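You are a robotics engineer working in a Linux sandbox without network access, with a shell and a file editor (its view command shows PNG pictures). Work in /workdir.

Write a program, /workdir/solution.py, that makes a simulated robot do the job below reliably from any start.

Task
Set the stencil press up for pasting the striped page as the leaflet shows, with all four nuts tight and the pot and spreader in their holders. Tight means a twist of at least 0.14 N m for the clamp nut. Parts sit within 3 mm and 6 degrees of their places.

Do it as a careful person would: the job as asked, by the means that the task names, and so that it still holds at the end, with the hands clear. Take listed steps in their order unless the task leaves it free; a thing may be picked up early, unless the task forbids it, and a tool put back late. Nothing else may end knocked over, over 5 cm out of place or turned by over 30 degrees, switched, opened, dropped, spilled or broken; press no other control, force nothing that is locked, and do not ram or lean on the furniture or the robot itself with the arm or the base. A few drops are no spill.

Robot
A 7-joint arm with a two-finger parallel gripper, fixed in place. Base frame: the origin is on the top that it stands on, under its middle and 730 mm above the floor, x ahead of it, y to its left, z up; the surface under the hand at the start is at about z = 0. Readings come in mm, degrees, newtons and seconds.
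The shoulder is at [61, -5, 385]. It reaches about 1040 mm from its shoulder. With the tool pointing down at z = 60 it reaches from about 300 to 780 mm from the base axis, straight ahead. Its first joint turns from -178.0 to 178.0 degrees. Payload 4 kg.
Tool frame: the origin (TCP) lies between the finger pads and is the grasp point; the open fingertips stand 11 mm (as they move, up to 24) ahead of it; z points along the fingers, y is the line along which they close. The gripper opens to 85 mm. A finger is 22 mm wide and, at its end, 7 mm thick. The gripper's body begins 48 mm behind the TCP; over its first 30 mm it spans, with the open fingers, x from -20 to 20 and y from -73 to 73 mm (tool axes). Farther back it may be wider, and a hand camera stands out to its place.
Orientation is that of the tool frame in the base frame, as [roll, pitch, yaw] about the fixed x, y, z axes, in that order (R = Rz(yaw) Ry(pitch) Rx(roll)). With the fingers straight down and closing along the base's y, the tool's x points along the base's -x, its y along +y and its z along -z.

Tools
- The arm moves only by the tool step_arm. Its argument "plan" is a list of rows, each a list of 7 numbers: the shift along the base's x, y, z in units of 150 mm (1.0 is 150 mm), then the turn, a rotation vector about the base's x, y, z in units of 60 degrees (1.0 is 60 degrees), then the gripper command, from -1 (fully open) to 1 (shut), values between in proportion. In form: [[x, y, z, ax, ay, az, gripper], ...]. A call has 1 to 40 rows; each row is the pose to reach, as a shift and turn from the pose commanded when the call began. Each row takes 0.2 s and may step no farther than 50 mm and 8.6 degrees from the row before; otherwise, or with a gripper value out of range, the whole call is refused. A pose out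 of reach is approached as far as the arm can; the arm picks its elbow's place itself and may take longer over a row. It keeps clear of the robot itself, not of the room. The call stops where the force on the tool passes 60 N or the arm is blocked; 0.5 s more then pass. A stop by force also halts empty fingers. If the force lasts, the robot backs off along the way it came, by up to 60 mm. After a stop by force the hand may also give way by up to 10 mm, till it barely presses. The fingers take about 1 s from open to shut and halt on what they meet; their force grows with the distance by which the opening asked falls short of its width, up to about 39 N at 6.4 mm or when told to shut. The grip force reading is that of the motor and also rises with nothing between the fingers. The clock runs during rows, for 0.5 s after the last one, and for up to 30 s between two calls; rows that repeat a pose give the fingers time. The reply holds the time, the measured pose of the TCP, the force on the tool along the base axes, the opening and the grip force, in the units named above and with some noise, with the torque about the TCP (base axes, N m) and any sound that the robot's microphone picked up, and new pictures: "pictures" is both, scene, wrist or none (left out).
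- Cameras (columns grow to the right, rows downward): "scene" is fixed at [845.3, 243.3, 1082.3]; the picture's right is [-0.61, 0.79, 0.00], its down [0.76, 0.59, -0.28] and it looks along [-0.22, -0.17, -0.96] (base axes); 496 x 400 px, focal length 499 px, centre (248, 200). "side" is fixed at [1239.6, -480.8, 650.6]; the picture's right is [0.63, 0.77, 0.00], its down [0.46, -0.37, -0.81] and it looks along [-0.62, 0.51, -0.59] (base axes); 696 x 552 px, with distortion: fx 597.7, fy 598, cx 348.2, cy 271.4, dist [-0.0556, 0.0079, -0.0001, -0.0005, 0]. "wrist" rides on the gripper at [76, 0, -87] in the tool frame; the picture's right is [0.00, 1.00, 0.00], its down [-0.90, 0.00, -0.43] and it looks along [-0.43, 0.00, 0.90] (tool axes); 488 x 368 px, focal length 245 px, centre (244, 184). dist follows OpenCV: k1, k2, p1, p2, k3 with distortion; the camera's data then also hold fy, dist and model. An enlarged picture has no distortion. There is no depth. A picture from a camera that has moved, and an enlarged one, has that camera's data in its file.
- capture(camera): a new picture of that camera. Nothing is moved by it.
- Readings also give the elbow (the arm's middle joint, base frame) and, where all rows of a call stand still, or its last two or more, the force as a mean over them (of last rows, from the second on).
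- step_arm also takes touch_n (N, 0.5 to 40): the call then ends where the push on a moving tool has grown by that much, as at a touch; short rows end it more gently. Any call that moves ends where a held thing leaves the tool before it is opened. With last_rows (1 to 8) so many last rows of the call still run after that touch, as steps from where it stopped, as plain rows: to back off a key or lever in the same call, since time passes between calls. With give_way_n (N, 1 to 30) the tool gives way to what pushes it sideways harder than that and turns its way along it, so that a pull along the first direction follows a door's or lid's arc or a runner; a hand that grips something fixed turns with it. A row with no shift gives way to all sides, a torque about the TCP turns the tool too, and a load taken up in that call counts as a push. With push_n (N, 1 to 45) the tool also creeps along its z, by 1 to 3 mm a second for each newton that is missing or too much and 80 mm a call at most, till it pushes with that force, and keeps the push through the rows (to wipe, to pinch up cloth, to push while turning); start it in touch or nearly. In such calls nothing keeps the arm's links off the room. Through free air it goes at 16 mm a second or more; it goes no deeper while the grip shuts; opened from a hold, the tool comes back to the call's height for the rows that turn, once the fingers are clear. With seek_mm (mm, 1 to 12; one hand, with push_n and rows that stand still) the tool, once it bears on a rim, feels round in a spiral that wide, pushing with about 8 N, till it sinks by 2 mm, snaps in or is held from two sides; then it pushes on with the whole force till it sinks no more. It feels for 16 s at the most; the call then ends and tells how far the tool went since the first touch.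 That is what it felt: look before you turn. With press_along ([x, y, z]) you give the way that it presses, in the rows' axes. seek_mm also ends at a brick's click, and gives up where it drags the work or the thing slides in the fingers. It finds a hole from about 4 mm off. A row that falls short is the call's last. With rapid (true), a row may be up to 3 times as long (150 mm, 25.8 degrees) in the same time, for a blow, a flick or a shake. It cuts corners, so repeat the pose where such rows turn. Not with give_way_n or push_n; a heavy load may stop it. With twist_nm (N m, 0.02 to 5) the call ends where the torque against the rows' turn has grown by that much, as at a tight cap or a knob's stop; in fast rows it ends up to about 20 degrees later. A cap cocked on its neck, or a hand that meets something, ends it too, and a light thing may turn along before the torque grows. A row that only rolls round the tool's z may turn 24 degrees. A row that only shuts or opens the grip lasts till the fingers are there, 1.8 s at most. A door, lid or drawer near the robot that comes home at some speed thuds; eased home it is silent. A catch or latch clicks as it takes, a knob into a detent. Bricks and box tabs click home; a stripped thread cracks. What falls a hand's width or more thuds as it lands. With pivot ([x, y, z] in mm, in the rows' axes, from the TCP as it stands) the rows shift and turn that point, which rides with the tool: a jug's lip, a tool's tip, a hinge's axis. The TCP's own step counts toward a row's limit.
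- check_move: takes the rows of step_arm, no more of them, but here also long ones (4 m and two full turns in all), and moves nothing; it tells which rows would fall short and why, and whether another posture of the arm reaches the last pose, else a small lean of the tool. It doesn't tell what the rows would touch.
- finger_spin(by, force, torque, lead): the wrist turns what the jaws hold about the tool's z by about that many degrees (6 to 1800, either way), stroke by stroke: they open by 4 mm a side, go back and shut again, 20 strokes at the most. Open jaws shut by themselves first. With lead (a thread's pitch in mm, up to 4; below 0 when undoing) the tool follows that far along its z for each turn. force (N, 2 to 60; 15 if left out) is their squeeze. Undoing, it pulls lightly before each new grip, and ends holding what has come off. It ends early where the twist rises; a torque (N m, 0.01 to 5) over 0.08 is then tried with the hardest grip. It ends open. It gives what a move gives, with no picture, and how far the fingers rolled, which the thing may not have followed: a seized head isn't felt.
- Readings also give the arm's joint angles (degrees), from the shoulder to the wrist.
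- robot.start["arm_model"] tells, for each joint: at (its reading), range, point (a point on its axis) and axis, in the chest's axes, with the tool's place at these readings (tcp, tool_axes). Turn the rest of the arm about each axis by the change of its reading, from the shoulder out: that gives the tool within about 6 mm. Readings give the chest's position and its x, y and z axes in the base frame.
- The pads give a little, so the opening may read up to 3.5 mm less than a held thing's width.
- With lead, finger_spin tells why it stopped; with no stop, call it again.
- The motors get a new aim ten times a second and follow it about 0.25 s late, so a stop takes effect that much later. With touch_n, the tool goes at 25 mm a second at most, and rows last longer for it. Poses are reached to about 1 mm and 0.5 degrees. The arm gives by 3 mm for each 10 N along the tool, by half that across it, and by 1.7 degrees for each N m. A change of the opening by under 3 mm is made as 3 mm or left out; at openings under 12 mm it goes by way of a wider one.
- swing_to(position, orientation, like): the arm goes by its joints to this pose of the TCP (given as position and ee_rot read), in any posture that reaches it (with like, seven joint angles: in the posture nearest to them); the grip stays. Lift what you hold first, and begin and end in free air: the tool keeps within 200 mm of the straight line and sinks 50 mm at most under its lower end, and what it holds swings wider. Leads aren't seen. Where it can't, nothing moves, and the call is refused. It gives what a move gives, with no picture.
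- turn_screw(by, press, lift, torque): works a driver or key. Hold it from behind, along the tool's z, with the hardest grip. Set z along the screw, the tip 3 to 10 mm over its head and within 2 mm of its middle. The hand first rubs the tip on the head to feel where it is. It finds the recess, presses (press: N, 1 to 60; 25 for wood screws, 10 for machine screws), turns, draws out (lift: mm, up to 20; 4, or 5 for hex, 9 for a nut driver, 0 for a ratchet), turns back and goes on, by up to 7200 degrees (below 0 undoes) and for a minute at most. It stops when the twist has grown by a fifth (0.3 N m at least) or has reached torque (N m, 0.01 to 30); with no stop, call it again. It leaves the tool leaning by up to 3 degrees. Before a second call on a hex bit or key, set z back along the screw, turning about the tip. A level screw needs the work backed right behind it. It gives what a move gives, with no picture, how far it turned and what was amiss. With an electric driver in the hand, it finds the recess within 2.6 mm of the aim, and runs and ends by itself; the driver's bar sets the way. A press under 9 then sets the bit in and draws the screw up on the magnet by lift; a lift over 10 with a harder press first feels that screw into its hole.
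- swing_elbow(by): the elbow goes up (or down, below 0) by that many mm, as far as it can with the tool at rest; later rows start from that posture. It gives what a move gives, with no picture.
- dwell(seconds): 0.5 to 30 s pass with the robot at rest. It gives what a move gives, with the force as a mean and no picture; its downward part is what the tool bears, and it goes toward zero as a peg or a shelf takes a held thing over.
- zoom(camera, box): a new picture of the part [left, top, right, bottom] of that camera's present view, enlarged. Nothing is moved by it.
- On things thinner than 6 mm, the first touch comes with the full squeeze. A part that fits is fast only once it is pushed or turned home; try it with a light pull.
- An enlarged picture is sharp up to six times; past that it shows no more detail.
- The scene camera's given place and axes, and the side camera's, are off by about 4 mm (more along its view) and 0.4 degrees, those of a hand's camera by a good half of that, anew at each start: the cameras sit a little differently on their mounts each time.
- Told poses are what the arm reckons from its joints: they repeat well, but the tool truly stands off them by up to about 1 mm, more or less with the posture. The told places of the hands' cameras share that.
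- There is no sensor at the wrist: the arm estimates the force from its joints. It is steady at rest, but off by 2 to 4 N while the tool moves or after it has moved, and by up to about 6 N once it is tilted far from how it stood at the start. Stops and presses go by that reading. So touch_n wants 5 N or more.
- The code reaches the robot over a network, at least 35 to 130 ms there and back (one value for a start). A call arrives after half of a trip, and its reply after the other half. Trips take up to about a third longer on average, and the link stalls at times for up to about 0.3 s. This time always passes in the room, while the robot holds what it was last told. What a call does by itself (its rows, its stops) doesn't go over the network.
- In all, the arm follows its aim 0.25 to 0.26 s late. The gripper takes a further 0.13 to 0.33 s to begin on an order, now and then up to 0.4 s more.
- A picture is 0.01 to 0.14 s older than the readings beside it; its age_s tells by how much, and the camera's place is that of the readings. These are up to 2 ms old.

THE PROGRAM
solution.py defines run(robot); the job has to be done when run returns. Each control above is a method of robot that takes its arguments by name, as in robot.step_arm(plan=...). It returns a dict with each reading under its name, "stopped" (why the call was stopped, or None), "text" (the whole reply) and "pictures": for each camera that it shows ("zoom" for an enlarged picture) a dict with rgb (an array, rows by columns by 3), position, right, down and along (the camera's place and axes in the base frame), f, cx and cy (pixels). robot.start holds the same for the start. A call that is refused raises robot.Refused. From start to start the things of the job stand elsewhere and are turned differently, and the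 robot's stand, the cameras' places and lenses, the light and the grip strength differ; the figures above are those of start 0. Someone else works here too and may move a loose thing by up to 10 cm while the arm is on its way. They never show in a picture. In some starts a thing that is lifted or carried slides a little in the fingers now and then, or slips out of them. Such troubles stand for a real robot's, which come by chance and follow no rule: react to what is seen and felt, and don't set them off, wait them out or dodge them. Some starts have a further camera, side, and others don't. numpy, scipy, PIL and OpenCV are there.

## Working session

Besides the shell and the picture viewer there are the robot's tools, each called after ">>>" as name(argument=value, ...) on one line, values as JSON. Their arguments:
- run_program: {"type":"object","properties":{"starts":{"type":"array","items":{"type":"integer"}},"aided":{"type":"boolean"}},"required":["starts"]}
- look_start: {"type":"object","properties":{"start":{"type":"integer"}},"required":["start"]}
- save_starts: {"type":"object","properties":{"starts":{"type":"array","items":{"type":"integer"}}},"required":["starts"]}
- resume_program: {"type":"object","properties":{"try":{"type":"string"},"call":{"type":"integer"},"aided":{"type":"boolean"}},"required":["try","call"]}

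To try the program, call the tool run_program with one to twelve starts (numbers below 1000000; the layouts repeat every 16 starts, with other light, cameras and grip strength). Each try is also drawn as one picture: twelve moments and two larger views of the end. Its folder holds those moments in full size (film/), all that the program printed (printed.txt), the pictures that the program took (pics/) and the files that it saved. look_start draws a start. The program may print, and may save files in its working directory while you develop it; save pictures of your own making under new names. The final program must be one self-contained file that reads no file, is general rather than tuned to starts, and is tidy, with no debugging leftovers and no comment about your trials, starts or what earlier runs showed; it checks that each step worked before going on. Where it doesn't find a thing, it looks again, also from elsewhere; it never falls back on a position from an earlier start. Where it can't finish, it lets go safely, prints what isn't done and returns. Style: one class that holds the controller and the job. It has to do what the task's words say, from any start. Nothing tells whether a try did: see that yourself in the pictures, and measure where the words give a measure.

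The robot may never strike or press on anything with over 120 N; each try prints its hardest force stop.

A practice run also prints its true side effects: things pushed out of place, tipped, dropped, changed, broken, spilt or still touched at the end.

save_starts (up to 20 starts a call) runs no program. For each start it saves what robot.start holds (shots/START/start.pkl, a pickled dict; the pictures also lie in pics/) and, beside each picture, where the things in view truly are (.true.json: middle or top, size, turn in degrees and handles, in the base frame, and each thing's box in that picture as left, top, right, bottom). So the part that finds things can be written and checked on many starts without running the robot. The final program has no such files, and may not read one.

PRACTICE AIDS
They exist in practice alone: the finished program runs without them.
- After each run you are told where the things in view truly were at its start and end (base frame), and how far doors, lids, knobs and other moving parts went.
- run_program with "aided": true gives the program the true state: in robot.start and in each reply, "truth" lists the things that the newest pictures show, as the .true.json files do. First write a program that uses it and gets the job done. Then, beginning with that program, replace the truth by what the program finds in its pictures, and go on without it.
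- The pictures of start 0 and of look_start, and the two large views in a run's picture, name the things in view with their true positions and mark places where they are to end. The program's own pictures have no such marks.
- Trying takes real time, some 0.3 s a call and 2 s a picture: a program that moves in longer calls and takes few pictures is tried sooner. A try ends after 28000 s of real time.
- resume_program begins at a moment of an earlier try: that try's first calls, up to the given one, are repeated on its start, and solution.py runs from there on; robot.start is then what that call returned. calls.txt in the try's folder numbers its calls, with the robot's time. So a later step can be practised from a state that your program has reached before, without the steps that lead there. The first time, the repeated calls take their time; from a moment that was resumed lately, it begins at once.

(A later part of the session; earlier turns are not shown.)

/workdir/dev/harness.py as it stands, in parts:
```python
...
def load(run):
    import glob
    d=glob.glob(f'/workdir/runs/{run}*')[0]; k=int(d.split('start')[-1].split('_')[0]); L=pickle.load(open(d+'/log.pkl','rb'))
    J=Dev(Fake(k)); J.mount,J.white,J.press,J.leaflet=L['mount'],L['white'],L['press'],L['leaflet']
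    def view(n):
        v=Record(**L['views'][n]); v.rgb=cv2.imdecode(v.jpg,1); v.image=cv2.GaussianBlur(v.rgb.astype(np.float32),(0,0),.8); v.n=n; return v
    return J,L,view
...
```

```bash
cd /workdir && cat src/40_find* src/50_plan*
```

```text
    # ------------------------------------------------------------ finding things

    def sightings(self, kind, view, frame, region, least, count):
        """Where a thing's colours show in a region of a level frame, the best places first."""
        look = LOOKS[kind]
        grid = plan_grid(*region, look.spacing, look.height)
        pixels = self.project(view, carry(frame, grid))
        valid = self.in_frame(view, pixels)
        if valid.sum() < 100:
            return []
        colours = self.colours(view.image, pixels) / self.white
        colours[~valid] = np.median(colours[valid].mean(1))
        maps = {tint: np.float32(share * valid)
                for tint, share in tints(np.float32(colours), look.spacing).items()}
        scores = np.array([sum(cv2.filter2D(maps[tint], -1, kernel, borderType=cv2.BORDER_CONSTANT)
                               for tint, kernel in stamps(kind, yaw).items())
                           for yaw in look.yaws]) * valid
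        best, found = scores.max(0), []
        while len(found) < count and best.max() > least:
            row, column = np.unravel_index(best.argmax(), best.shape)
            place = shift(grid[row, column]) @ turn(Z, look.yaws[scores[:, row, column].argmax()])
            found.append(frame @ place)
            if kind != "press": print(f"    sight {kind} {best.max():.2f} {place[:2, 3]}")  # DEV
            own = posed([look.patches[0][2]], place)
            best[gaps(own, grid.reshape(-1, 3)).reshape(best.shape) < 10] = 0
        return found

    def press_in(self, view):
        """The pose of the press that one view suggests, or None."""
        pixels = view.image.reshape(-1, 3)
        brightness = pixels.mean(1)
        low, high = np.percentile(brightness, (55, 92))
        self.white = np.median(pixels[(brightness >= low) & (brightness <= high)], axis=0)
        self.white /= self.white.mean()
        fits = []
        for sighting in self.sightings("press", view, np.eye(4), (-300, 1200, -900, 900), LOOKS["press"].least, 1):
            for way in (np.eye(4), shift(0, 40, 0) @ turn(Z, 180), turn(Z, 180)):
                self.press = sighting @ way @ shift(0, 0, -LOOKS["press"].height)
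                fits.append(self.fit("press", self.press, [view], 20, (20, 20, 0.1, 0.1, 0.1, 4)))
        return max(fits, key=lambda found: found[1])[0] if fits else None

    def overviews(self):
        """Views of the whole table: from the fixed cameras, then from the hand held high."""
        fixed = [name for name in ("scene", "side") if name in self.robot.start["pictures"]]
        for name in fixed:
            yield self.view_of(self.robot.start["pictures"][name], on_hand=False)
        for azimuth in (0, 45, -45):
            if self.swing(self.pose_of([azimuth, 10, 80, 0, 60, 0])):
                yield self.look()
                yield self.view_of(self.robot.capture(camera="scene")["pictures"]["scene"], False)

    def find_press(self):
        for overview in self.overviews():
            self.press, self.mount = self.press_in(overview), np.eye(4)
            if self.press is None:
                continue
            self.leaflet = self.press @ shift(0, 210, 0)
            views = [self.look() for pose in self.calibration_poses() if self.travel(pose)]
            if len(views) >= 3 and self.calibrate(views) > 0.7:
                table = carry(self.press, plan_grid(-300, 300, 190, 200, 10))
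                pixels = [self.project(view, table) for view in views]
                colours = np.vstack([self.colours(view.image, spots)[self.in_frame(view, spots)]
                                     for view, spots in zip(views, pixels)])
                self.white = np.median(colours / colours.mean(1, keepdims=True), axis=0)
                return
        raise RuntimeError("the press was not found")

    def calibration_poses(self):
        """Poses that look at the press with the hand turned and leaning in several ways."""
        middle = carry(self.press, (0, 0, PRESS_TOP))
        offset = middle - self.shoulder
        outward = turn(Z, np.degrees(np.arctan2(offset[1], offset[0])))
        side = 1 if self.present_posture()[5] >= 0 else -1
        for twist, nod in ((100, 0), (0, 0), (-100, 0), (-90, 30)):
            for lean in (0, 8, -8, 16, -16, 25, 35, 45):
                pose = (outward @ turn(Y, -lean) @ turn(X, 180) @ turn(Z, -side * twist)
                        @ turn(Y, nod))
                pose[:3, 3] = middle - carry(pose @ CAMERA, 290 * Z)
                if self.strain(pose) < 4:
                    yield pose
                    break

    def find_leaflet(self):
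        """The leaflet is in the arm's way: finds it by two of its dark pictures."""
        inner, outer = (np.vstack([carry(LEAFLET_FACE, points + margin * normals)
                                   for points, normals in (polygon(corners, 12, 8)
                                                           for corners in LEAFLET_PICTURES)])
                        for margin in (-4, 5))
        guesses = np.array([self.press @ shift(x, y, 0) @ turn(Z, yaw) for x, y, yaw in product(
            range(-160, 161, 5), range(185, 300, 4), range(-15, 16, 3))])
        aim = carry(self.press, (0, 255, 50))
        for way in ((0, -0.6, 1), (0.4, -0.8, 1), (-0.4, -0.8, 1)):
            if not self.go_and_see(aim, 370, self.press[:3, :3] @ unit(np.array(way))):
                continue
            view = self.look()
            light = np.log(view.image.mean(2) + 4)
            dark, pale = (self.colours(light, self.project(
                view, points @ guesses[:, :3, :3].transpose(0, 2, 1) + guesses[:, None, :3, 3]))
                for points in (inner, outer))
            contrast = np.clip(pale - dark, -0.3, 0.3) * (np.minimum(pale, dark) > 0)
            pose, score = self.fit("leaflet", guesses[contrast.mean(1).argmax()], [view], 4,
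                                   (5, 5, 0.1, 0.1, 0.1, 3))
            print("leaflet", score, contrast.mean(1).max())  # DEV
            if score > 0.45:
                self.leaflet = pose
                return

    def go_and_see(self, point, how_far, way=Z):
        """Brings the hand camera to look at a point, as nearly from one way as it can."""
        cameras = np.array([aimed(turn(X, 180), 2, -way) @ spin @ turn(X, tilt) @ roll
                            for tilt in (0, 15, 30, 45) for spin in spins(8 if tilt else 1)
                            for roll in spins(12)])
        cameras[:, :3, 3] = point - how_far * cameras[:, :3, 2]
        tools = cameras @ inverse(CAMERA)
        aslant = np.degrees(np.arccos(np.clip(-cameras[:, :3, 2] @ way, -1, 1)))
        costs = self.strain(tools) + (aslant / 15) ** 2
        costs += np.abs(self.posture(tools)[:, 5] - self.present_posture()[5]) / 200
        solids, tries = self.solids(), 0
        for index in np.argsort(costs)[:np.isfinite(costs).sum()]:
            if self.hand_fits(tools[index], self.opening, solids, 40, 40):
                tries += 1
                if self.travel(tools[index]):
                    return True
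                if tries > 5:
                    break
        return False

    def floor_under(self, point, without=None):
        heights = np.arange(60, -0.1, -0.25)
        column = np.array([[*point[:2], height] for height in heights])
        inside = gaps(self.solids(without), column).min(0) <= 0.01
        return heights[inside.argmax()] if inside.any() else 0.0

    def settled(self, kind, pose, score, view, without=None):
        """The pose laid level on what is under it, if the view agrees; else just resting on it."""
        up = pose[2, :3]
        upright = np.eye(3)[np.abs(up).argmax()] * np.sign(up[np.abs(up).argmax()])
        if kind in ROUND and abs(up[2]) < 0.5:
            upright = unit(up * [1, 1, 0])
        way = pose[:3, :3] @ upright
        level = moved(pose, 0, unit(np.cross(way, Z)) * angle_between(way, Z))
        skin = carry(level, SHAPES[kind].skin)
        sole = skin[skin[:, 2] < skin[:, 2].min() + 0.3]
        drop = sole[0, 2] - self.floor_under(sole.mean(0), without)
        sight = pose[:3, 3] - self.eye(view)[:3, 3]
        doubt = 2.5 + 0.015 * np.linalg.norm(sight)
        if angle_between(way, Z) < 14 and abs(drop) < doubt:
            level = moved(level, -drop * sight / sight[2])
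            level, level_score = self.fit(kind, level, [view], 1.5, (3, 3, 0.01, 0.01, 0.01, 5),
                                          without=without)
            if level_score > score - 0.1:
                return level, max(score, level_score)
        if kind in ROUND or kind == "bar":
            solids, skin = self.solids(without), carry(pose, SHAPES[kind].skin)
            runs = np.arange(-doubt, doubt, 0.3)
            free = [clearance(solids, skin + run * unit(sight), 1) > -0.2 for run in runs]
            if any(free) and not free[-1]:
                pose = moved(pose, runs[np.flatnonzero(free)[-1]] * unit(sight))
        return pose, score

    def footholds(self, kind, sighting, view):
        """Where along the line of sight a thing would stand: on what lies under its middle, and
        on what lies under its highest end."""
        pixel = self.project(view, sighting[:3, 3])
        height = LOOKS[kind].height - BOARD_TOP
        line = np.array([self.on_level(view, pixel, floor + height) - height * Z
                         for floor in np.arange(40, -0.1, -0.5)])
        solids = self.solids()
        ends = 0.9 * SHAPES[kind].solids[0][4] * sighting[:3, 1]
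        firsts = [np.append(gaps(solids, line + aside).min(0)[:-1] <= 0.01, True).argmax()
                  for aside in (0, ends, -ends)]
        return [moved(sighting, line[first] - sighting[:3, 3])
                for first in dict.fromkeys([firsts[0], min(firsts)])]

    def tinted(self, kind, pose, view):
        """How well the colours fit: lines on the pink board can pass for the spreader's edges."""
        if kind != "spreader":
            return 1.0
        pixels = self.project(view, carry(pose @ turn(X, 90), plan_grid(-4, 4, 40, 58, 2)))
        return 1 - tints(np.float32(self.colours(view.image, pixels) / self.white), 30)["pink"].mean()

    def in_sight(self, kind, pose, view):
        """The share of a part that a view could show at all."""
        eye = self.eye(view)[:3, 3]
        skin = carry(pose, SHAPES[kind].skin[::3])
        skin += 3 * unit(eye - skin)
        solids = np.vstack([self.solids(), self.hand_solids(view)])
        return np.mean(self.in_frame(view, self.project(view, skin)) & ~hidden(solids, eye, skin))

    def recognise(self, kind, sighting, view):
        """Tries the ways in which a part may lie at a sighting; gives the best pose and score."""
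        radius = SHAPES[kind].radius + 6
        close = self.look(carry(sighting, radius * np.vstack([np.eye(3)[:2], -np.eye(3)[:2]])))
        rests = list(RESTS[kind])
        if kind in ("nut", "pot", "bar"):
            rests += [shift(0, 0, 3) @ rests[0] @ spin @ turn(Y, 25)
                      for spin in spins(2 if kind == "bar" else 6)]
        best, best_score = sighting, 0.0
        for (index, rest), base in product(enumerate(rests), self.footholds(kind, sighting, view)):
            pose, score = self.fit(kind, base @ rest, [close], 8, (8, 8, 2.5, 10, 10, 10))
            if 0.25 < score < 0.8 and SHAPES[kind].radius > 40:
                pose, score = self.fit(kind, pose, [close], 6, (5, 5, 2.5, 10, 10, 10))
            pose, score = self.settled(kind, pose, score, close)
            score *= self.tinted(kind, pose, close) * min(self.in_sight(kind, pose, close) + 0.15, 1)
            afloat = clearance(self.solids(), carry(pose, SHAPES[kind].skin), 20)
            score -= 0.04 * (index > 0) + 0.03 * max(0, afloat - 6)
            if score > best_score:
                best, best_score = pose, score
            if best_score > 0.83:
                break
        self.dev_seen(kind, best, best_score, close)  # DEV
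        return best, best_score

    def loose(self, kind):
        taken = [step.part for step in self.steps]
        return [part for part in self.parts
                if part.kind == kind and not any(part is other for other in taken)]

    def lacking(self):
        """The kinds of which fewer parts are known than the job needs."""
        return [kind for kind in SYMMETRIES if sum(part.kind == kind for part in self.parts)
                < sum(step.kind == kind for step in self.steps)]

    def scan(self, region, kinds, least):
        """Adds the parts that the hand camera shows in a region; gives the doubtful sightings."""
        view = self.look()
        eye, doubts = self.eye(view)[:3, 3], []
        screens = np.vstack([self.hand_solids(view), posed(STAND, np.eye(4)),
                             posed(SHAPES["leaflet"].solids, self.leaflet @ LEAFLET_FACE)])
        for kind in kinds:
            for sighting in self.sightings(kind, view, self.press, region, LOOKS[kind].least, 8):
                point = sighting[None, :3, 3]
                beyond = self.on_level(view, self.project(view, point), 0)
                known = [posed(SHAPES[part.kind].solids, part.pose) for part in self.parts
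                         if part.kind == kind or (part.kind in ROUND and kind in ROUND)]
                if (kind not in self.lacking() or hidden(screens, eye, point)[0]
                        or any(hidden(solids, eye, beyond)[0] for solids in known)):
                    continue
                pose, score = self.recognise(kind, sighting, view)
                if any(distance(pose, part.pose) < 12 for part in self.parts if part.kind == kind):
                    continue
                if score > least:
                    self.parts.append(Record(kind=kind, pose=pose, failures=0))
                elif score > 0.43:
                    doubts.append(Record(kind=kind, pose=pose, score=score))
        return doubts

    def survey(self, near=None):
        """Looks over the table till every part is known, beginning near a point if given."""
        stations = [] if near is None else [(*carry(inverse(self.press), near)[:2], 340, 0, 0)]
        stations += STATIONS
        if self.opening < 80:
            self.set_opening(85)
        for x, y, how_far, *slant in stations:
            if not self.lacking():
                return
            way = self.press[:3, :3] @ unit(np.array([*slant, 1.0]))
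            if not self.go_and_see(carry(self.press, (x, y, BOARD_TOP)), how_far, way):
                continue
            region = (max(x - 270, -600), min(x + 270, 590), -215, 330)
            for doubt in sorted(self.scan(region, self.lacking(), SURE), key=lambda one: -one.score):
                point = doubt.pose[:3, 3]
                if doubt.kind in self.lacking() and self.go_and_see(
                        point, 190 + SHAPES[doubt.kind].radius, unit(Z + 0.5 * unit(point * [1, 1, 0]))):
                    x, y, _ = carry(inverse(self.press), point)
                    size = 35 + SHAPES[doubt.kind].radius
                    self.scan((x - size, x + size, y - size, y + size), [doubt.kind], LEAST_SCORE + 0.06)

    def measure(self, part, reach=8):
        """Measures a resting part from where the hand is; tells whether it is still there."""
        view = self.look(carry(part.pose, SHAPES[part.kind].skin * 1.1))
        fits = [self.fit(part.kind, guess, [view], reach, (5, 5, 2, 6, 6, 8), without=part)
                for guess in [part.pose] + [part.pose @ FLIP] * (part.kind == "nut")]
        pose, score = max(fits, key=lambda found: found[1])
        pose, score = self.settled(part.kind, pose, score, view, part)
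        score *= self.tinted(part.kind, pose, view)
        self.dev_seen(part.kind, pose, score, view)  # DEV
        if score > LEAST_SCORE:
            part.pose = pose
        return score > LEAST_SCORE

    def look_anew(self, near):
        """Forgets where the loose parts were, and finds them again, beginning near a point."""
        self.parts = [step.part for step in self.steps if step.part is not None]
        self.survey(near)

    # ------------------------------------------------------------ choosing grips

    def approaches(self, part, pose, slack=0.0):
        """The cost of each grip (rows) in each symmetric way (columns) on a part at a pose."""
        table = grips(part.kind)
        pose = moved(pose, slack * Z)
        tools = (pose @ np.array(SYMMETRIES[part.kind]))[None] @ table.tool[:, None]
        tilt = np.degrees(np.arccos(np.clip(-tools[..., 2, 2], -1, 1)))
        costs = np.full(tilt.shape, np.inf)
        steep = tilt < 66
        costs[steep] = self.strain(tools[steep]) + (tilt[steep] / 30) ** 2
        costs += 0.1 * (3 - (tools[..., :3, :3] * self.tool[:3, :3]).sum((2, 3)))
        for tool in self.shunned:
            alike = ramp((tools[..., :3, :3] * tool[:3, :3]).sum((2, 3)), 2, 3)
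            costs += 4 * alike * (np.linalg.norm(tools[..., :3, 3] - tool[:3, 3], axis=2) < 40)
        solids = self.solids(part)
        near = solids[gaps(solids, pose[None, :3, 3])[:, 0] < SHAPES[part.kind].radius + 40]
        for opening, width in set(zip(table.opening, table.width)):
            chosen = np.isfinite(costs) & (table.opening == opening)[:, None]
            if not chosen.any():
                continue
            tips = np.array([[x, side * y, fingertip(width)] for x in (-11, 0, 11)
                             for side in BOTH_SIDES for y in (width / 2 + 2, opening / 2 + 7.5)])
            points = tips @ tools[chosen][:, :3, :3].transpose(0, 2, 1) + tools[chosen][:, None, :3, 3]
            below, around = (np.min([gaps(solid[None], points.reshape(-1, 3) + rise * Z)
                                     .reshape(len(points), -1).min(1) for solid in near], axis=0)
                             for rise in (0, 5))
            costs[chosen] += np.where(below < 1.2, np.inf, 0.5 * np.maximum(2.8 - below, 0) ** 2
                                      + 0.3 * np.maximum(6 - around, 0))
        return Record(part=part, pose=pose, tools=tools, costs=costs, solids=solids, checked=set())

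    def confirmed(self, options, row):
        """The best tool pose for a grip if the whole hand and arm fit there; else strikes it out."""
        table = grips(options.part.kind)
        column = options.costs[row].argmin()
        tool, opening = options.tools[row, column], table.opening[row]
        if (row, column) not in options.checked:
            itself = posed(SHAPES[options.part.kind].solids, options.pose)
            solids = np.vstack([options.solids, itself])
            backed = tool @ shift(0, 0, -BACK)
            way = [tool, tool @ shift(0, 0, -BACK / 2), *(moved(backed, z * Z) for z in (0, 15, 35))]
            if not (np.isfinite(self.strain(self.raised(backed, opening)))
                    and self.arm_fits(self.posture(tool))
                    and all(self.hand_fits(pose, opening, solids, 0.8, 7) for pose in way)):
                options.costs[table.family == table.family[row], column] = np.inf
                return None
            options.checked.add((row, column))
        return tool

    def best_move(self, source, target):
        """The best grip that suits a part both where it is and where it is to go, or None."""
        table = grips(source.part.kind)
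        while True:
            totals = table.cost + source.costs.min(1) + target.costs.min(1)
            row = totals.argmin()
            if not np.isfinite(totals[row]):
                return None
            start, end = self.confirmed(source, row), self.confirmed(target, row)
            if start is not None and end is not None:
                return Record(cost=totals[row], start=start, end=end, target=target.pose,
                              in_hand=inverse(table.tool[row]), width=table.width[row],
                              opening=table.opening[row], staging=False)

    def free_spots(self, part):
        """Places on the board, in easy reach, where a part can be put down for a new grip."""
        spots = carry(self.press, plan_grid(-340, 340, -80, 120, 20, BOARD_TOP)).reshape(-1, 3)
        solids = self.solids(part)
        solids = solids[solids[:, 2] + solids[:, 5] > BOARD_TOP + 0.5]
        room = gaps(solids, spots + 3 * Z).min(0) - SHAPES[part.kind].radius
        costs = np.abs(np.linalg.norm((spots - self.shoulder)[:, :2], axis=1) - 480) / 100
        costs += np.maximum(50 - room, 0) / 12 + np.linalg.norm(spots - part.pose[:3, 3], axis=1) / 900
        costs[room < 8] = np.inf
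        for _ in range(3):
            if np.isfinite(costs.min()):
                spot = spots[costs.argmin()]
                costs[np.linalg.norm(spots - spot, axis=1) < 110] = np.inf
                yield shift(spot)

    def plan(self, part, step):
        """The next move for a part: to its place, or to a spot that brings that within reach."""
        source = self.approaches(part, part.pose)
        goal = self.approaches(part, self.press @ step.place, 4 * (part.kind == "pin"))
        best = self.best_move(source, goal)
        for spot in self.free_spots(part):
            if best is not None and best.cost < 9 + 4 * best.staging:
                break
            for way in STAGES[part.kind]:
                stage = self.approaches(part, spot @ way)
                first = self.best_move(source, stage)
                if first is None:
                    continue
                second = self.best_move(stage, goal)
                first.staging = True
                first.cost += 4 + (50 - 20 * way[2, 2] if second is None else second.cost)
                if best is None or first.cost < best.cost:
                    best = first
        return best
```

```bash
cd /workdir && cat src/60_job* && cat dev/harness.py dev/brief.sh dev/ed.py
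```

```text
    # ------------------------------------------------------------ picking and placing

    def raised(self, tool, opening, part=None):
        """The pose above a tool pose in which fingers and load are clear of the loose parts."""
        points = hand_skin(round(opening))[0]
        if part is not None:
            points = np.vstack([points, carry(part.in_hand, SHAPES[part.kind].skin)])
        return moved(tool, max(SAFE_HEIGHT - carry(tool, points)[:, 2].min(), 24) * Z)

    def rise(self):
        """Lifts the hand straight up into free air."""
        return self.glide(self.raised(self.commanded, self.opening, self.held), 14)

    def withdraw(self):
        """Draws the open fingers off a part, and lifts the hand."""
        backed = self.commanded @ shift(0, 0, -BACK)
        self.follow(self.between(self.commanded, backed, 5)
                    + self.between(backed, self.raised(backed, self.opening), 14))

    def nudge(self, target, within):
        """Takes out most of what the arm stands off a position; its joints stick a little."""
        for _ in range(3):
            offset = target[:3, 3] - self.tool[:3, 3]
            if np.linalg.norm(offset[:2]) < within and abs(offset[2]) < 1:
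                break
            self.glide(moved(self.commanded, 0.7 * offset))
            self.commanded = target.copy()

    def approach(self, part, step):
        """Brings the open hand over a part, planning anew on a closer look; gives the move."""
        move = None
        for _ in range(5):
            earlier, move = move, self.plan(part, step)
            if move is None:
                self.go_and_see(part.pose[:3, 3], 200 + SHAPES[part.kind].radius)
                if not self.measure(part):
                    self.look_anew(part.pose[:3, 3])
                return None
            self.dev_move(part, move)  # DEV
            self.grip_command = 1 - 2 * move.opening / 85
            if not self.travel(self.raised(move.start @ shift(0, 0, -BACK), move.opening)):
                self.shunned.append(move.start)
                return None
            if earlier is not None and np.abs(difference(earlier.start, move.start)).max() < 17:
                return move
            if not self.measure(part):
                self.shunned.append(move.start)
                self.look_anew(part.pose[:3, 3])
                return None
        return move

    def pick(self, part, move):
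        """Takes a part as planned and lifts it; tells whether the hand holds it."""
        before = part.pose
        if self.glide(move.start @ shift(0, 0, -BACK), 5, touch_n=9) or not self.measure(part, 4):
            return self.missed(move)
        target = part.pose @ inverse(before) @ move.start
        offset, spin = difference(move.start, target)
        if np.linalg.norm(offset) > 4 or np.linalg.norm(spin) > 7:
            self.rise()
            return False
        target = moved(move.start, offset, spin if part.kind not in ROUND else (0, 0, 0))
        self.nudge(target @ shift(0, 0, -BACK), 1.0)
        if self.glide(target, 2.5, touch_n=8):
            if self.tool[2, 3] > target[2, 3] + 3:
                return self.missed(move)
            self.glide(moved(self.commanded, 1.2 * Z))
        self.set_opening(0)
        self.dev_say("gripped")  # DEV
        if not -5 < self.opening - move.width < 2.5:
            self.set_opening(move.opening)
            return self.missed(move)
        self.held = part
        part.in_hand = move.in_hand.copy()
        part.in_hand[[0, 2], 3] += (inverse(self.tool) @ target)[[0, 2], 3]
        part.width = self.opening
        self.glide(moved(self.commanded, 6 * Z), 3)
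        self.rise()
        return self.holding()

    def missed(self, move):
        """Backs away from a grip that failed, and looks at how things now lie."""
        self.shunned.append(move.start)
        self.withdraw()
        self.look_anew(move.start[:3, 3])
        return False

    def holding(self):
        """Whether the part is still between the fingers; looks for it if it is not."""
        if self.held is not None and self.opening < self.held.width - 3:
            print(f"The {self.held.kind} slipped out of the fingers.")
            self.held = None
            self.rise()
            self.look_anew(self.tool[:3, 3])
        return self.held is not None

    def views_of(self, kind, pose, place):
        """Pictures of a part, and of the press round its place."""
        skin = carry(pose, SHAPES[kind].skin * 1.1)
        around = carry(place, 70 * np.vstack([np.eye(3)[:2], -np.eye(3)[:2]]))
        views = [self.look(np.vstack([skin, around]))]
        if SHAPES[kind].radius < 20:
            views.append(self.look(np.vstack([skin, carry(place, SHAPES[kind].skin)])))
        return views

    def press_here(self, views):
        """The pose of the press as the arm reckons it in its present posture."""
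        pose, score = self.fit("press", self.press, views, 2, (1, 1, 0.3, 0.1, 0.1, 0.2))
        self.dev_seen("press", pose, score, views[0])  # DEV
        return pose if score > 0.3 else self.press

    def measure_held(self, views):
        """Measures how the part sits in the fingers; tells whether it was made out."""
        part, tool = self.held, views[0].tool
        expected = tool @ part.in_hand
        roll = 6 if part.kind == "spreader" else 0.6
        pose, score = self.fit(part.kind, expected, views, 3, (0.5, 0.3, 0.5, roll, 1.5, roll),
                               tool, part)
        offset, spin = difference(expected, pose)
        if score < 0.65 or np.linalg.norm(offset) > 1.5 or np.linalg.norm(spin) > 3:
            score -= 0.05
            pad = shift(0, 0, fingertip(part.width) - 4)
            for slide, swing in ((0, 0), (6, 0), (0, 15), (0, -15), (0, 32), (0, -32)):
                guess = moved(tool @ pad @ turn(Y, swing) @ inverse(pad) @ part.in_hand, -slide * Z)
                found = self.fit(part.kind, guess, views, 8, (1.5, 0.3, 3, roll, 6, roll), tool, part)
                if found[1] > score:
                    pose, score = found
                if score > 0.75:
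                    break
        self.dev_seen(part.kind, pose, score, views[-1], True)  # DEV
        if score > 0.4:
            part.in_hand = inverse(tool) @ pose
        return score > 0.4

    @staticmethod
    def nearest(kind, place, pose):
        """Of the poses in which a part is at a place, the one that is least turned from a pose."""
        ways = [place @ way for way in SYMMETRIES[kind]]
        best = max(ways, key=lambda way: np.trace(way[:3, :3].T @ pose[:3, :3]))
        if kind in ROUND:
            best[:3, :3] = aimed(pose, 2, best[:3, 2])[:3, :3]
        return best

    def line_up(self, place, height, on_press):
        """Holds the part that far above its place; gives the tool's pose for the place itself."""
        part = self.held
        views = self.views_of(part.kind, self.tool @ part.in_hand, place)
        if on_press:
            place = self.press_here(views) @ inverse(self.press) @ place
        if not self.measure_held(views):
            return None
        end = self.nearest(part.kind, place, self.tool @ part.in_hand) @ inverse(part.in_hand)
        if angle_between(end[:3, 2], self.tool[:3, 2]) > 25 or not np.isfinite(self.strain(end)):
            return None
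        self.commanded = self.tool.copy()
        above = moved(end, height * Z)
        level = moved(above, max(self.tool[2, 3] - above[2, 3], 0) * Z)
        if not self.follow(self.between(self.tool, level, 5) + self.between(level, above, 5),
                           touch_n=9):
            self.nudge(above, 0.5 if height < 12 else 0.8)
        return end

    def let_go(self, opening):
        part, self.held = self.held, None
        part.pose = self.tool @ part.in_hand
        self.set_opening(opening)
        self.withdraw()

    def put_down(self, tool, opening, place=None):
        """Sets the held part down, with the tool at a pose or as the part's place asks."""
        part = self.held
        arrived = self.travel(self.raised(tool, part.width, part))
        if not self.holding():
            return
        if not arrived:
            raise RuntimeError(f"there is no way to put the {part.kind} down")
        end = None if place is None else self.line_up(place, 6, False)
        self.glide(moved(tool if end is None else end, -1.5 * Z), 1.5, touch_n=6)
        self.dev_say("put down")  # DEV
        if self.holding():
            self.let_go(opening)
            if not self.measure(part):
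                self.look_anew(part.pose[:3, 3])

    def insert(self, step, move):
        """Lowers the held part into its place; tells whether it went in."""
        part, place = self.held, self.press @ step.place
        if not self.travel(self.raised(moved(move.end, (step.entry - 8) * Z), move.width, part)):
            return False
        for attempt in range(3):
            for height in (step.entry + 4, step.entry + 1.5)[attempt > 0:]:
                end = self.line_up(place, height, True) if self.holding() else None
                if end is None:
                    return False
            self.dev_say("lined up", end)  # DEV
            self.glide(moved(end, -2 * Z), 1.2, touch_n=7)
            self.dev_say("lowered", end)  # DEV
            if part.kind in ("pin", "nut", "spreader") and self.tool[2, 3] - end[2, 3] > 2.2:
                self.follow([self.commanded] * 2, push_n=8, seek_mm=3, press_along=[0, 0, -1])
                print(self.reading["text"][:700])  # DEV
                self.commanded = self.tool.copy()
                self.dev_say("sought", end)  # DEV
            if self.tool[2, 3] - end[2, 3] < 2.2:
                return self.holding()
            self.glide(moved(self.commanded, (end[2, 3] + step.entry + 3 - self.tool[2, 3]) * Z), 4)
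        return False

    def fetch(self, part, step):
        """Takes a part one move nearer to its place."""
        move = self.approach(part, step)
        if move is None or not self.pick(part, move):
            part.failures += 1
        elif move.staging:
            self.put_down(move.end, move.opening, move.target)
        elif self.insert(step, move):
            self.let_go(move.opening)
        elif self.holding():
            self.shunned.append(move.end)
            self.rise()
            self.put_down(move.start, move.opening)

    # ------------------------------------------------------------ the job

    def gauge(self, step, part, lowest=0.0):
        """How far above its place a part stands; None unless it is seen upright and in line."""
        place = self.press @ step.place
        for slant in (None, (0, -1, 1), (1, -0.3, 1), (-1, -0.3, 1)):
            if slant and not self.go_and_see(place[:3, 3], 170 + SHAPES[part.kind].radius,
                                             self.press[:3, :3] @ unit(np.array(slant))):
                continue
            height = np.clip(part.pose[2, 3] - place[2, 3], lowest, 0)
            guess = self.nearest(part.kind, moved(place, height * Z), part.pose)
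            views = self.views_of(part.kind, guess, place)
            drift = self.press_here(views) @ inverse(self.press)
            spread = (step.play / 3, step.play / 3, 2, 1, 1, 3)
            pose, score = self.fit(part.kind, drift @ guess, views, 4, spread, without=part)
            self.dev_seen(part.kind, pose, score, views[-1])  # DEV
            pose = inverse(drift) @ pose
            offset, spin = difference(self.nearest(part.kind, place, pose), pose)
            print("gauge", offset, spin, score)  # DEV
            if (score > LEAST_SCORE and np.linalg.norm(offset[:2]) < step.play + 0.7
                    and lowest - 1.6 < offset[2] < 1.6 and np.linalg.norm(spin) < 5.5):
                part.pose = pose
                return offset[2]
        return None

    def spin_down(self, step, part, height):
        """Turns a nut down its stud; tells whether the twist rose to that of a tight nut."""
        tools = self.press @ step.place @ shift(0, 0, height + 22) @ np.array(spins(24)) @ FLIP
        turning = 3 - (tools[:, :3, :3] * self.tool[:3, :3]).sum((1, 2))
        tool = tools[(self.strain(tools) + turning).argmin()]
        self.grip_command = 1 - 2 * 34 / 85
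        if not self.travel(moved(tool, 22 * Z)):
            return False
        tool = self.press_here([self.look()]) @ inverse(self.press) @ tool
        self.nudge(moved(tool, 14 * Z), 0.5)
        stopped = self.glide(tool, 3, touch_n=8)
        turns, sunk = max(height + THREAD, 0) + 1.2, 0.0
        while not stopped and sunk < turns - 0.1:
            self.nudge(moved(self.commanded, tool[:3, 3] - sunk * Z - self.commanded[:3, 3]), 0.4)
            self.note(self.robot.finger_spin(by=min(360 * (turns - sunk), 1800), force=15,
                                             torque=TIGHT, lead=1))
            self.commanded = self.tool.copy()
            sunk += max(self.reading["fingers rolled"], 20) / 360
            stopped = self.reading["stopped"]
            self.dev_say(f"spun {self.reading['fingers rolled']}", moved(tool, -sunk * Z))  # DEV
        part.pose = moved(part.pose, -sunk * Z)
        self.set_opening(36)
        self.withdraw()
        return bool(stopped) and "rose to the torque" in stopped

    def fasten(self, step, part):
        """Whether a part that seems to be at its place is truly home; a nut is tightened first."""
        if part.kind != "nut":
            return self.gauge(step, part) is not None
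        height = self.gauge(step, part, -THREAD)
        for _ in range(4):
            if height is None:
                return False
            tight = self.spin_down(step, part, height)
            height = self.gauge(step, part, -THREAD)
            if tight and height is not None and height < 1.0 - THREAD:
                return True
        return False

    def do(self, step):
        """Works at one step of the leaflet till its part is seen to be home."""
        place, searches = self.press @ step.place, 0
        self.shunned = []
        for _ in range(16):
            if not self.loose(step.kind):
                searches += 1
                if searches > 2:
                    raise RuntimeError(f"no {step.kind} was found")
                # A part that has dropped into its place is not picked out by the survey.
                self.parts.append(Record(kind=step.kind, pose=place, failures=0))
            part = min(self.loose(step.kind), key=lambda one: (
                distance(one.pose, place) > 9, one.failures, distance(one.pose, self.tool)))
            if distance(part.pose, place) < 9:
                if self.fasten(step, part):
                    step.part = part
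                    return
                if not self.measure(part):
                    self.look_anew(place[:3, 3])
                    continue
            self.fetch(part, step)
        raise RuntimeError(f"the {step.kind} could not be placed")

    def stand_clear(self):
        """Sets down whatever the hand holds, and takes the hand well away from the work."""
        if self.held is not None:
            self.glide(moved(self.commanded, -self.tool[2, 3] * Z), 3, touch_n=6)
            self.let_go(self.held.width + 14)
        self.glide(moved(self.commanded, 50 * Z))
        self.set_opening(85)
        if self.press is not None:
            self.go_and_see(carry(self.press, (0, 0, PRESS_TOP)), 380)

    def run(self):
        try:
            self.find_press()
            self.find_leaflet()
            self.survey()
            for step in self.steps:
                self.do(step)
        except (RuntimeError, self.robot.Refused) as trouble:
            left = ", ".join(step.kind for step in self.steps if step.part is None)
            print(f"Stopped, because {trouble}. Not done: {left}.")
        else:
            print("The press is set up.")
        self.stand_clear()


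def run(robot):
    PressSetter(robot).run()
import sys; sys.path.insert(0,'/workdir'); sys.path.insert(0,'/workdir/dev')
import pickle, traceback, time, os, numpy as np, cv2
import press as P
from press import *
del run
np.set_printoptions(precision=2,suppress=True,linewidth=170)
def overlay(J,v,items,up=1.5,without=None):
    im=cv2.resize(np.clip(v.rgb,0,255).astype(np.uint8),None,fx=up,fy=up,interpolation=cv2.INTER_CUBIC)
    for kind,pose in items:
        if pose is None: continue
        e=J.visible_edges(kind,pose,v,posed(STAND,np.eye(4)))
        if len(e)<5: continue
        m=J.match_edges(e,pose,v,.5); ok=m.weight*(np.abs(J.misses(m,pose))<1+.25*m.scale)
        for p,o in zip(J.project(v,carry(pose,e[:,:3])),ok):
            cv2.circle(im,tuple(int(x) for x in np.round(((p+.5)*up-.5)*8)),9,(0,255,0) if o>.5 else (0,0,255),-1,cv2.LINE_AA,3)
    return im
def rel(J,Q):
    if Q is None: return 'None'
    L=inverse(J.press)@Q; return f"{L[:3,3]} z{L[:3,2]} yaw {np.degrees(np.arctan2(L[1,0],L[0,0])):.1f}"
class Dev(PressSetter):
    log=None
    def __init__(s,robot):
        s.log=[]; s.nview=0; s.allviews=[]; super().__init__(robot)
    def view_of(s,pic,on_hand=True):
        v=super().view_of(pic,on_hand); v.rgb=pic['rgb']; v.n=s.nview; s.nview+=1
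        s.allviews.append(dict(jpg=cv2.imencode('.jpg',pic['rgb'],[1,96,cv2.IMWRITE_JPEG_SAMPLING_FACTOR,cv2.IMWRITE_JPEG_SAMPLING_FACTOR_444])[1],told=v.told,tool=v.tool,on_hand=v.on_hand,opening=v.opening,focal=v.focal,centre=v.centre,
            parts=[(p.kind,p.pose.copy(),p is s.held) for p in getattr(s,'parts',[])]))
        return v
    def dev_seen(s,kind,pose,score,view,held=False):
        ex=''
        if held and pose is not None:
            o,w=difference(s.held.in_hand,inverse(view.tool)@pose); ex=f' inhand d {o} {w}'
        if kind=='press':
            o,w=difference(np.eye(4),inverse(s.press)@pose); print(f'  [{view.n}] press {score:.2f} d {o} {w}')
        else: print(f'  [{view.n}] {kind} {score:.2f} {rel(s,pose)}{ex}')
        s.log.append((view.n,kind,pose,score,held))
    def dev_move(s,part,m):
        t=lambda T: f"tilt {angle_between(T[:3,2],-Z):.0f} post {s.posture(T).round(0)}"
        print(f'MOVE {part.kind} t={s.reading["clock"]} cost {m.cost:.1f} stage {m.staging} {rel(s,m.target) if m.staging else ""} from {t(m.start)} to {t(m.end)} grip {m.in_hand[:3,3]}')
    def dev_say(s,tag,end=None):
        r=s.reading; ex='' if end is None else f' off {s.tool[:3,3]-end[:3,3]}'
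        print(f'  {tag} t={r["clock"]} F {r["wrist_force"]} T {r["ft_torque"]} op {r["opening"]} gf {r["gripper_force"]} {(r["stopped"] or "")[:40]}{ex}')
    def follow(s,poses,**o):
        st=super().follow(poses,**o)
        if st: print('  STOP',st[:48] if 'force on the tool changed' in st else st,s.reading['wrist_force'],rel(s,s.tool) if s.press is not None else '')
        return st
    def calibrate(s,views):
        r=super().calibrate(views); print('calibrate',r,difference(np.eye(4),s.mount),s.press[:3,3],len(views)); return r
    def note(s,r):
        super().note(r); t=r.get('text','')
        for l in t.split('\n'):
            if any(w in l for w in ('leant','sound','thud','crack','click')) and l not in getattr(s,'_said',[]): print('  !!',l,'t',r['clock'])
    def look_anew(s,near):
        print('  ANEW t',s.reading['clock']); s.anew=getattr(s,'anew',0)+1; super().look_anew(near)
    def straighten_elbow(s):
        print('  STRAIGHTEN',s.reading['joint angles']); super().straighten_elbow()
    def do(s,step):
        print(f'== {step.kind} {step.place[:2,3]} t={s.reading["clock"]}'); s.checkpoint(); super().do(step)
    def checkpoint(s):
        if not hasattr(s.robot,'n'): return
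        st={k:v for k,v in s.__dict__.items() if k not in('robot','log','allviews','reading','nview')}
        pickle.dump(st,open(f'state_{s.robot.n}.pkl','wb')); print('  checkpoint call',s.robot.n)
    def dump(s):
        pickle.dump(dict(views=s.allviews,log=s.log,mount=s.mount,white=s.white,press=s.press,leaflet=s.leaflet,parts=[(p.kind,p.pose) for p in s.parts]),open('log.pkl','wb'))
class Count:
    def __init__(s,robot,n=0): s.r=robot; s.n=n; s.start=robot.start; s.Refused=robot.Refused
    def __getattr__(s,k):
        f=getattr(s.r,k)
        def g(**a): s.n+=1; return f(**a)
        return g
def go(robot,fn=None,cls=Dev,resume=None):
    t=time.time(); out=sys.stdout; sys.stdout=open('log.txt','w',buffering=1)
    if resume:
        import glob
        d=glob.glob(f'/workdir/runs/{resume[0]}*')[0]; F=Fake(int(d.split('start')[-1].split('_')[0])); J=cls(F)
        J.__dict__.update(pickle.load(open(f'{d}/state_{resume[1]}.pkl','rb'))); J.robot=Count(robot,resume[1]); J.robot.start=F.start
        J.note(J.robot.dwell(seconds=.5))
    else: J=cls(Count(robot))
    try: (fn or cls.run)(J)
    except Exception as e: traceback.print_exc(file=sys.stdout); print('EXC',repr(e),file=out)
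    J.dump(); sys.stdout=out; L=open('log.txt').read()
    print('END t',J.reading['clock'],{k:L.count(k) for k in ('ANEW','slipped','leant','STRAIGHTEN','gripped','sought','Stopped')},'real',round(time.time()-t),'views',J.nview,'done',sum(s.part is not None for s in J.steps))
class Fake:
    Refused=Exception
    def __init__(s,k): s.start=pickle.load(open(f'/workdir/shots/{k%16}/start.pkl','rb'))
def load(run):
    import glob
    d=glob.glob(f'/workdir/runs/{run}*')[0]; k=int(d.split('start')[-1].split('_')[0]); L=pickle.load(open(d+'/log.pkl','rb'))
    J=Dev(Fake(k)); J.mount,J.white,J.press,J.leaflet=L['mount'],L['white'],L['press'],L['leaflet']
    def view(n):
        v=Record(**L['views'][n]); v.rgb=cv2.imdecode(v.jpg,1); v.image=cv2.GaussianBlur(v.rgb.astype(np.float32),(0,0),.8); v.n=n; return v
    return J,L,view
if __name__=='__main__':
    from show import sheet
    J,L,view=load(sys.argv[1]); idx=[]
    for a in sys.argv[2].split(','):
        idx+=list(range(int(a.split('-')[0]),min(int(a.split('-')[-1])+1,len(L['views']))))
    cols=int(sys.argv[3]) if len(sys.argv)>3 else 4; w=int(sys.argv[4]) if len(sys.argv)>4 else 488
    ims=[];lab=[]
    for n in idx:
        it=[e for e in L['log'] if e[0]==n]
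        ims.append(overlay(J,view(n),[] if len(sys.argv)>5 else [(e[1],e[2]) for e in it],max(1,w/488))); lab.append(f'{n} '+' '.join(f'{e[1]} {e[3]:.2f}' for e in it))
    sheet(ims,'/workdir/tmp/v.png',cols,w,lab)
#!/bin/sh
# brief.sh RUN [from] [to]: log without routine lines
grep -v "^    sight\|\] press\|checkpoint\|^gauge\|^position\|^ee_rot\|^wrist_f\|^ft_tor\|^opening\|^gripper_f\|^joint\|^elbow\|^chest\|^clock\|force on the tool changed" /workdir/runs/$1/log.txt | awk '!(/^  \[[0-9]+\] / && $3<0.5 && !/inhand/ && !/pin/)' | sed 's/ F \[[^]]*\] T \[[^]]*\]//; s/stopped in row [0-9]*: the force on the tool */touch /; s/  */ /g' | cut -c1-190 | sed -n "${2:-1},${3:-400}p"
def P(p):
    import glob
    return p if p.startswith('/') else glob.glob(f'/workdir/src/{p}*.py')[0]
def sub(p,a,b,n=1):
    p=P(p); s=open(p).read(); assert a in s,(p,a); open(p,'w').write(s.replace(a,b) if n==0 else s.replace(a,b,n))
def cut(p,a,b,new):
    p=P(p); s=open(p).read(); i=s.index(a); j=s.index(b,i) if b else len(s); open(p,'w').write(s[:i]+new+s[j:])
```

```bash
cd /workdir && ls runs/017_start8 runs/017_start8/film | head -60; cat runs/017_start8/printed.txt | tail -20; tail -30 runs/017_start8/log.txt | cut -c1-200; python3 - <<'E'
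import json
t=json.load(open('shots/8/pics/'+[f for f in __import__('os').listdir('shots/8/pics') if 'scene' in f and 'true' in f][0]))
for x in (t if isinstance(t,list) else t.get('things',t)):
    if 'spread' in json.dumps(x) or 'press' in json.dumps(x): print(x)
E
```

```text
runs/017_start8:
calls.txt
film
film.png
log.pkl
log.txt
pics
printed.txt
solution.py
state_116.pkl
state_170.pkl
state_189.pkl
state_208.pkl
state_311.pkl
state_353.pkl
state_395.pkl
state_436.pkl
state_456.pkl
state_50.pkl
state_68.pkl
state_91.pkl

runs/017_start8/film:
00_0s.png
01_38s.png
02_60s.png
03_98s.png
04_144s.png
05_205s.png
06_255s.png
07_360s.png
08_680s.png
09_1042s.png
10_1217s.png
11_1377s.png
END t 1377.3 {'ANEW': 1, 'slipped': 0, 'leant': 0, 'STRAIGHTEN': 0, 'gripped': 15, 'sought': 2, 'Stopped': 0} real 1876 views 178 done 12
MOVE spreader t=1292.8 cost 10.5 stage False  from tilt 42 post [ 63.  63. 100.  30.  46. -96.] to tilt 55 post [40. 80. 54. 44. 84. 52.] grip [-2.36 -0.   26.24]
  elbow 160.2061605293534 168.40944286667224 18.17734161297028 None (array([0.42, 0.72, 0.23]), array([-0.04, -0.26, -0.05])) [67.6, 56.7, 6.1, 99.9, 25.8, 58.7, -121.7]
  [166] spreader 0.87 [239.17   7.3   21.08] z[ 1. -0.  0.] yaw 90.0
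MOVE spreader t=1300.3 cost 12.5 stage True [-260.  120.   14.] z[ 0.96  0.26 -0.  ] yaw 105.3 from tilt 9 post [ 30.  49. 134.  -7.  -9. -75.] to tilt 5 post [-23.  66.  66.  -1.  53.  -7.] grip [ 1.
  [167] spreader 0.93 [239.84   7.61  22.19] z[ 1.   -0.   -0.01] yaw 89.9
MOVE spreader t=1304.9 cost 10.3 stage False  from tilt 41 post [ 63.  63. 100.  30.  46. -97.] to tilt 55 post [40. 80. 54. 44. 84. 52.] grip [-2.36 -0.   26.24]
  [168] spreader 0.87 [239.39   7.51  20.83] z[ 1.   -0.01  0.02] yaw 89.5
MOVE spreader t=1310.0 cost 12.5 stage True [-260.  120.   14.] z[ 0.96  0.26 -0.  ] yaw 105.3 from tilt 10 post [ 29.  49. 134.  -8. -10. -74.] to tilt 5 post [-23.  66.  66.  -1.  53.  -7.] grip [ 1
  [169] spreader 0.80 [241.22   7.43  21.26] z[ 1.   -0.   -0.02] yaw 89.9
  [170] spreader 0.57 [241.38   7.54  21.71] z[ 1.   -0.   -0.02] yaw 89.9
  gripped t=1322.2 F [-0.1, 0.0, 0.2] T [-0.03, 0.03, -0.13] op 12.0 gf 27.8 
  [171] spreader 0.61 [-259.34  120.71   66.27] z[ 0.96  0.26 -0.1 ] yaw 104.9 inhand d [ 0.14 -0.05  2.84] [1.51 5.24 0.22]
  put down t=1334.0 F [-3.0, 1.3, 3.1] T [-0.09, -0.21, -0.18] op 12.0 gf 27.6 
  [172] spreader 0.88 [-260.28  119.58   13.47] z[ 0.97  0.24 -0.  ] yaw 104.1
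MOVE spreader t=1337.2 cost 7.7 stage False  from tilt 50 post [-17.  68. 120.  13. -57. -15.] to tilt 40 post [28. 74. 56. 17. 88. 24.] grip [-6.71 -0.   23.62]
  elbow 260.3321892269507 436.8762720241036 72.41056799062649 None (array([ 0.2 , -0.58, -0.05]), array([ 0.05,  0.2 , -0.02])) [-4.4, 60.3, 16.3, 126.3, -5.8, -52.2, -19.1]
  [173] spreader 0.73 [-261.15  119.47   13.47] z[ 0.97  0.25 -0.  ] yaw 104.4
MOVE spreader t=1343.7 cost 7.7 stage False  from tilt 50 post [-17.  68. 120.  12. -57. -15.] to tilt 40 post [28. 74. 56. 17. 88. 24.] grip [-6.71 -0.   23.62]
  [174] spreader 0.72 [-260.93  119.77   13.47] z[ 0.97  0.24 -0.  ] yaw 104.1
  gripped t=1351.9 F [-1.3, 2.3, 1.4] T [-0.23, -0.03, -0.19] op 12.0 gf 27.4 
  [175] press 0.94 d [0.03 1.28 0.13] [0.   0.01 0.04]
  [175] spreader 0.73 [ 97.55 -54.27 103.6 ] z[-0.  0.  1.] yaw -180.0 inhand d [ 0.08 -0.04 -0.01] [-0.15  0.23  0.3 ]
  [176] press 0.91 d [-0.18  1.34  0.15] [-0.   -0.01  0.07]
  [176] spreader 0.74 [ 96.62 -53.79  81.37] z[-0.  0.  1.] yaw -179.6 inhand d [-0.01  0.21  0.02] [-0.21 -0.03 -0.38]
  lined up t=1362.4 F [-1.0, -1.7, 1.1] T [0.39, -0.08, -0.21] op 12.0 gf 28.4  off [-0.46  0.37 27.84]
  lowered t=1368.0 F [-1.1, -1.4, 5.6] T [0.34, 0.03, -0.15] op 12.0 gf 27.7  off [ 0.24 -0.03 -0.06]
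  [177] press 0.79 d [-0.3   0.56 -0.04] [-0.01  0.    0.1 ]
  [177] spreader 0.72 [ 97.02 -54.25  50.41] z[ 0. -0.  1.] yaw -179.5
gauge [-0.16  0.15 -0.56] [-0.15  0.05  0.42] 0.7223509003887675
The press is set up.
{'name': 'pink paste spreader', 'centre': [323.0, 213.0, 21.0], 'size': [20.0, 12.0, 104.0], 'yaw': -135.0, 'tilt': 90, 'foot_top_z': [13.0, 28.0], 'box': [340, 221, 378, 243]}
{'name': 'press leaflet', 'centre': [271.0, -218.0, 133.0], 'size': [420.0, 193.0, 265.0], 'yaw': 132.0, 'tilt': 0, 'foot_top_z': [0.0, 265.0], 'box': [243, 0, 426, 150]}
{'name': 'stencil press', 'centre': [506.0, 39.0, 28.0], 'size': [266.0, 204.0, 39.0], 'yaw': 135.0, 'tilt': 0, 'foot_top_z': [8.0, 47.0], 'box': [209, 137, 334, 247]}
```

```bash
cd /workdir && python3 dev/harness.py 017_start8 171,175-177 2 732
```

```text
(no output)
```

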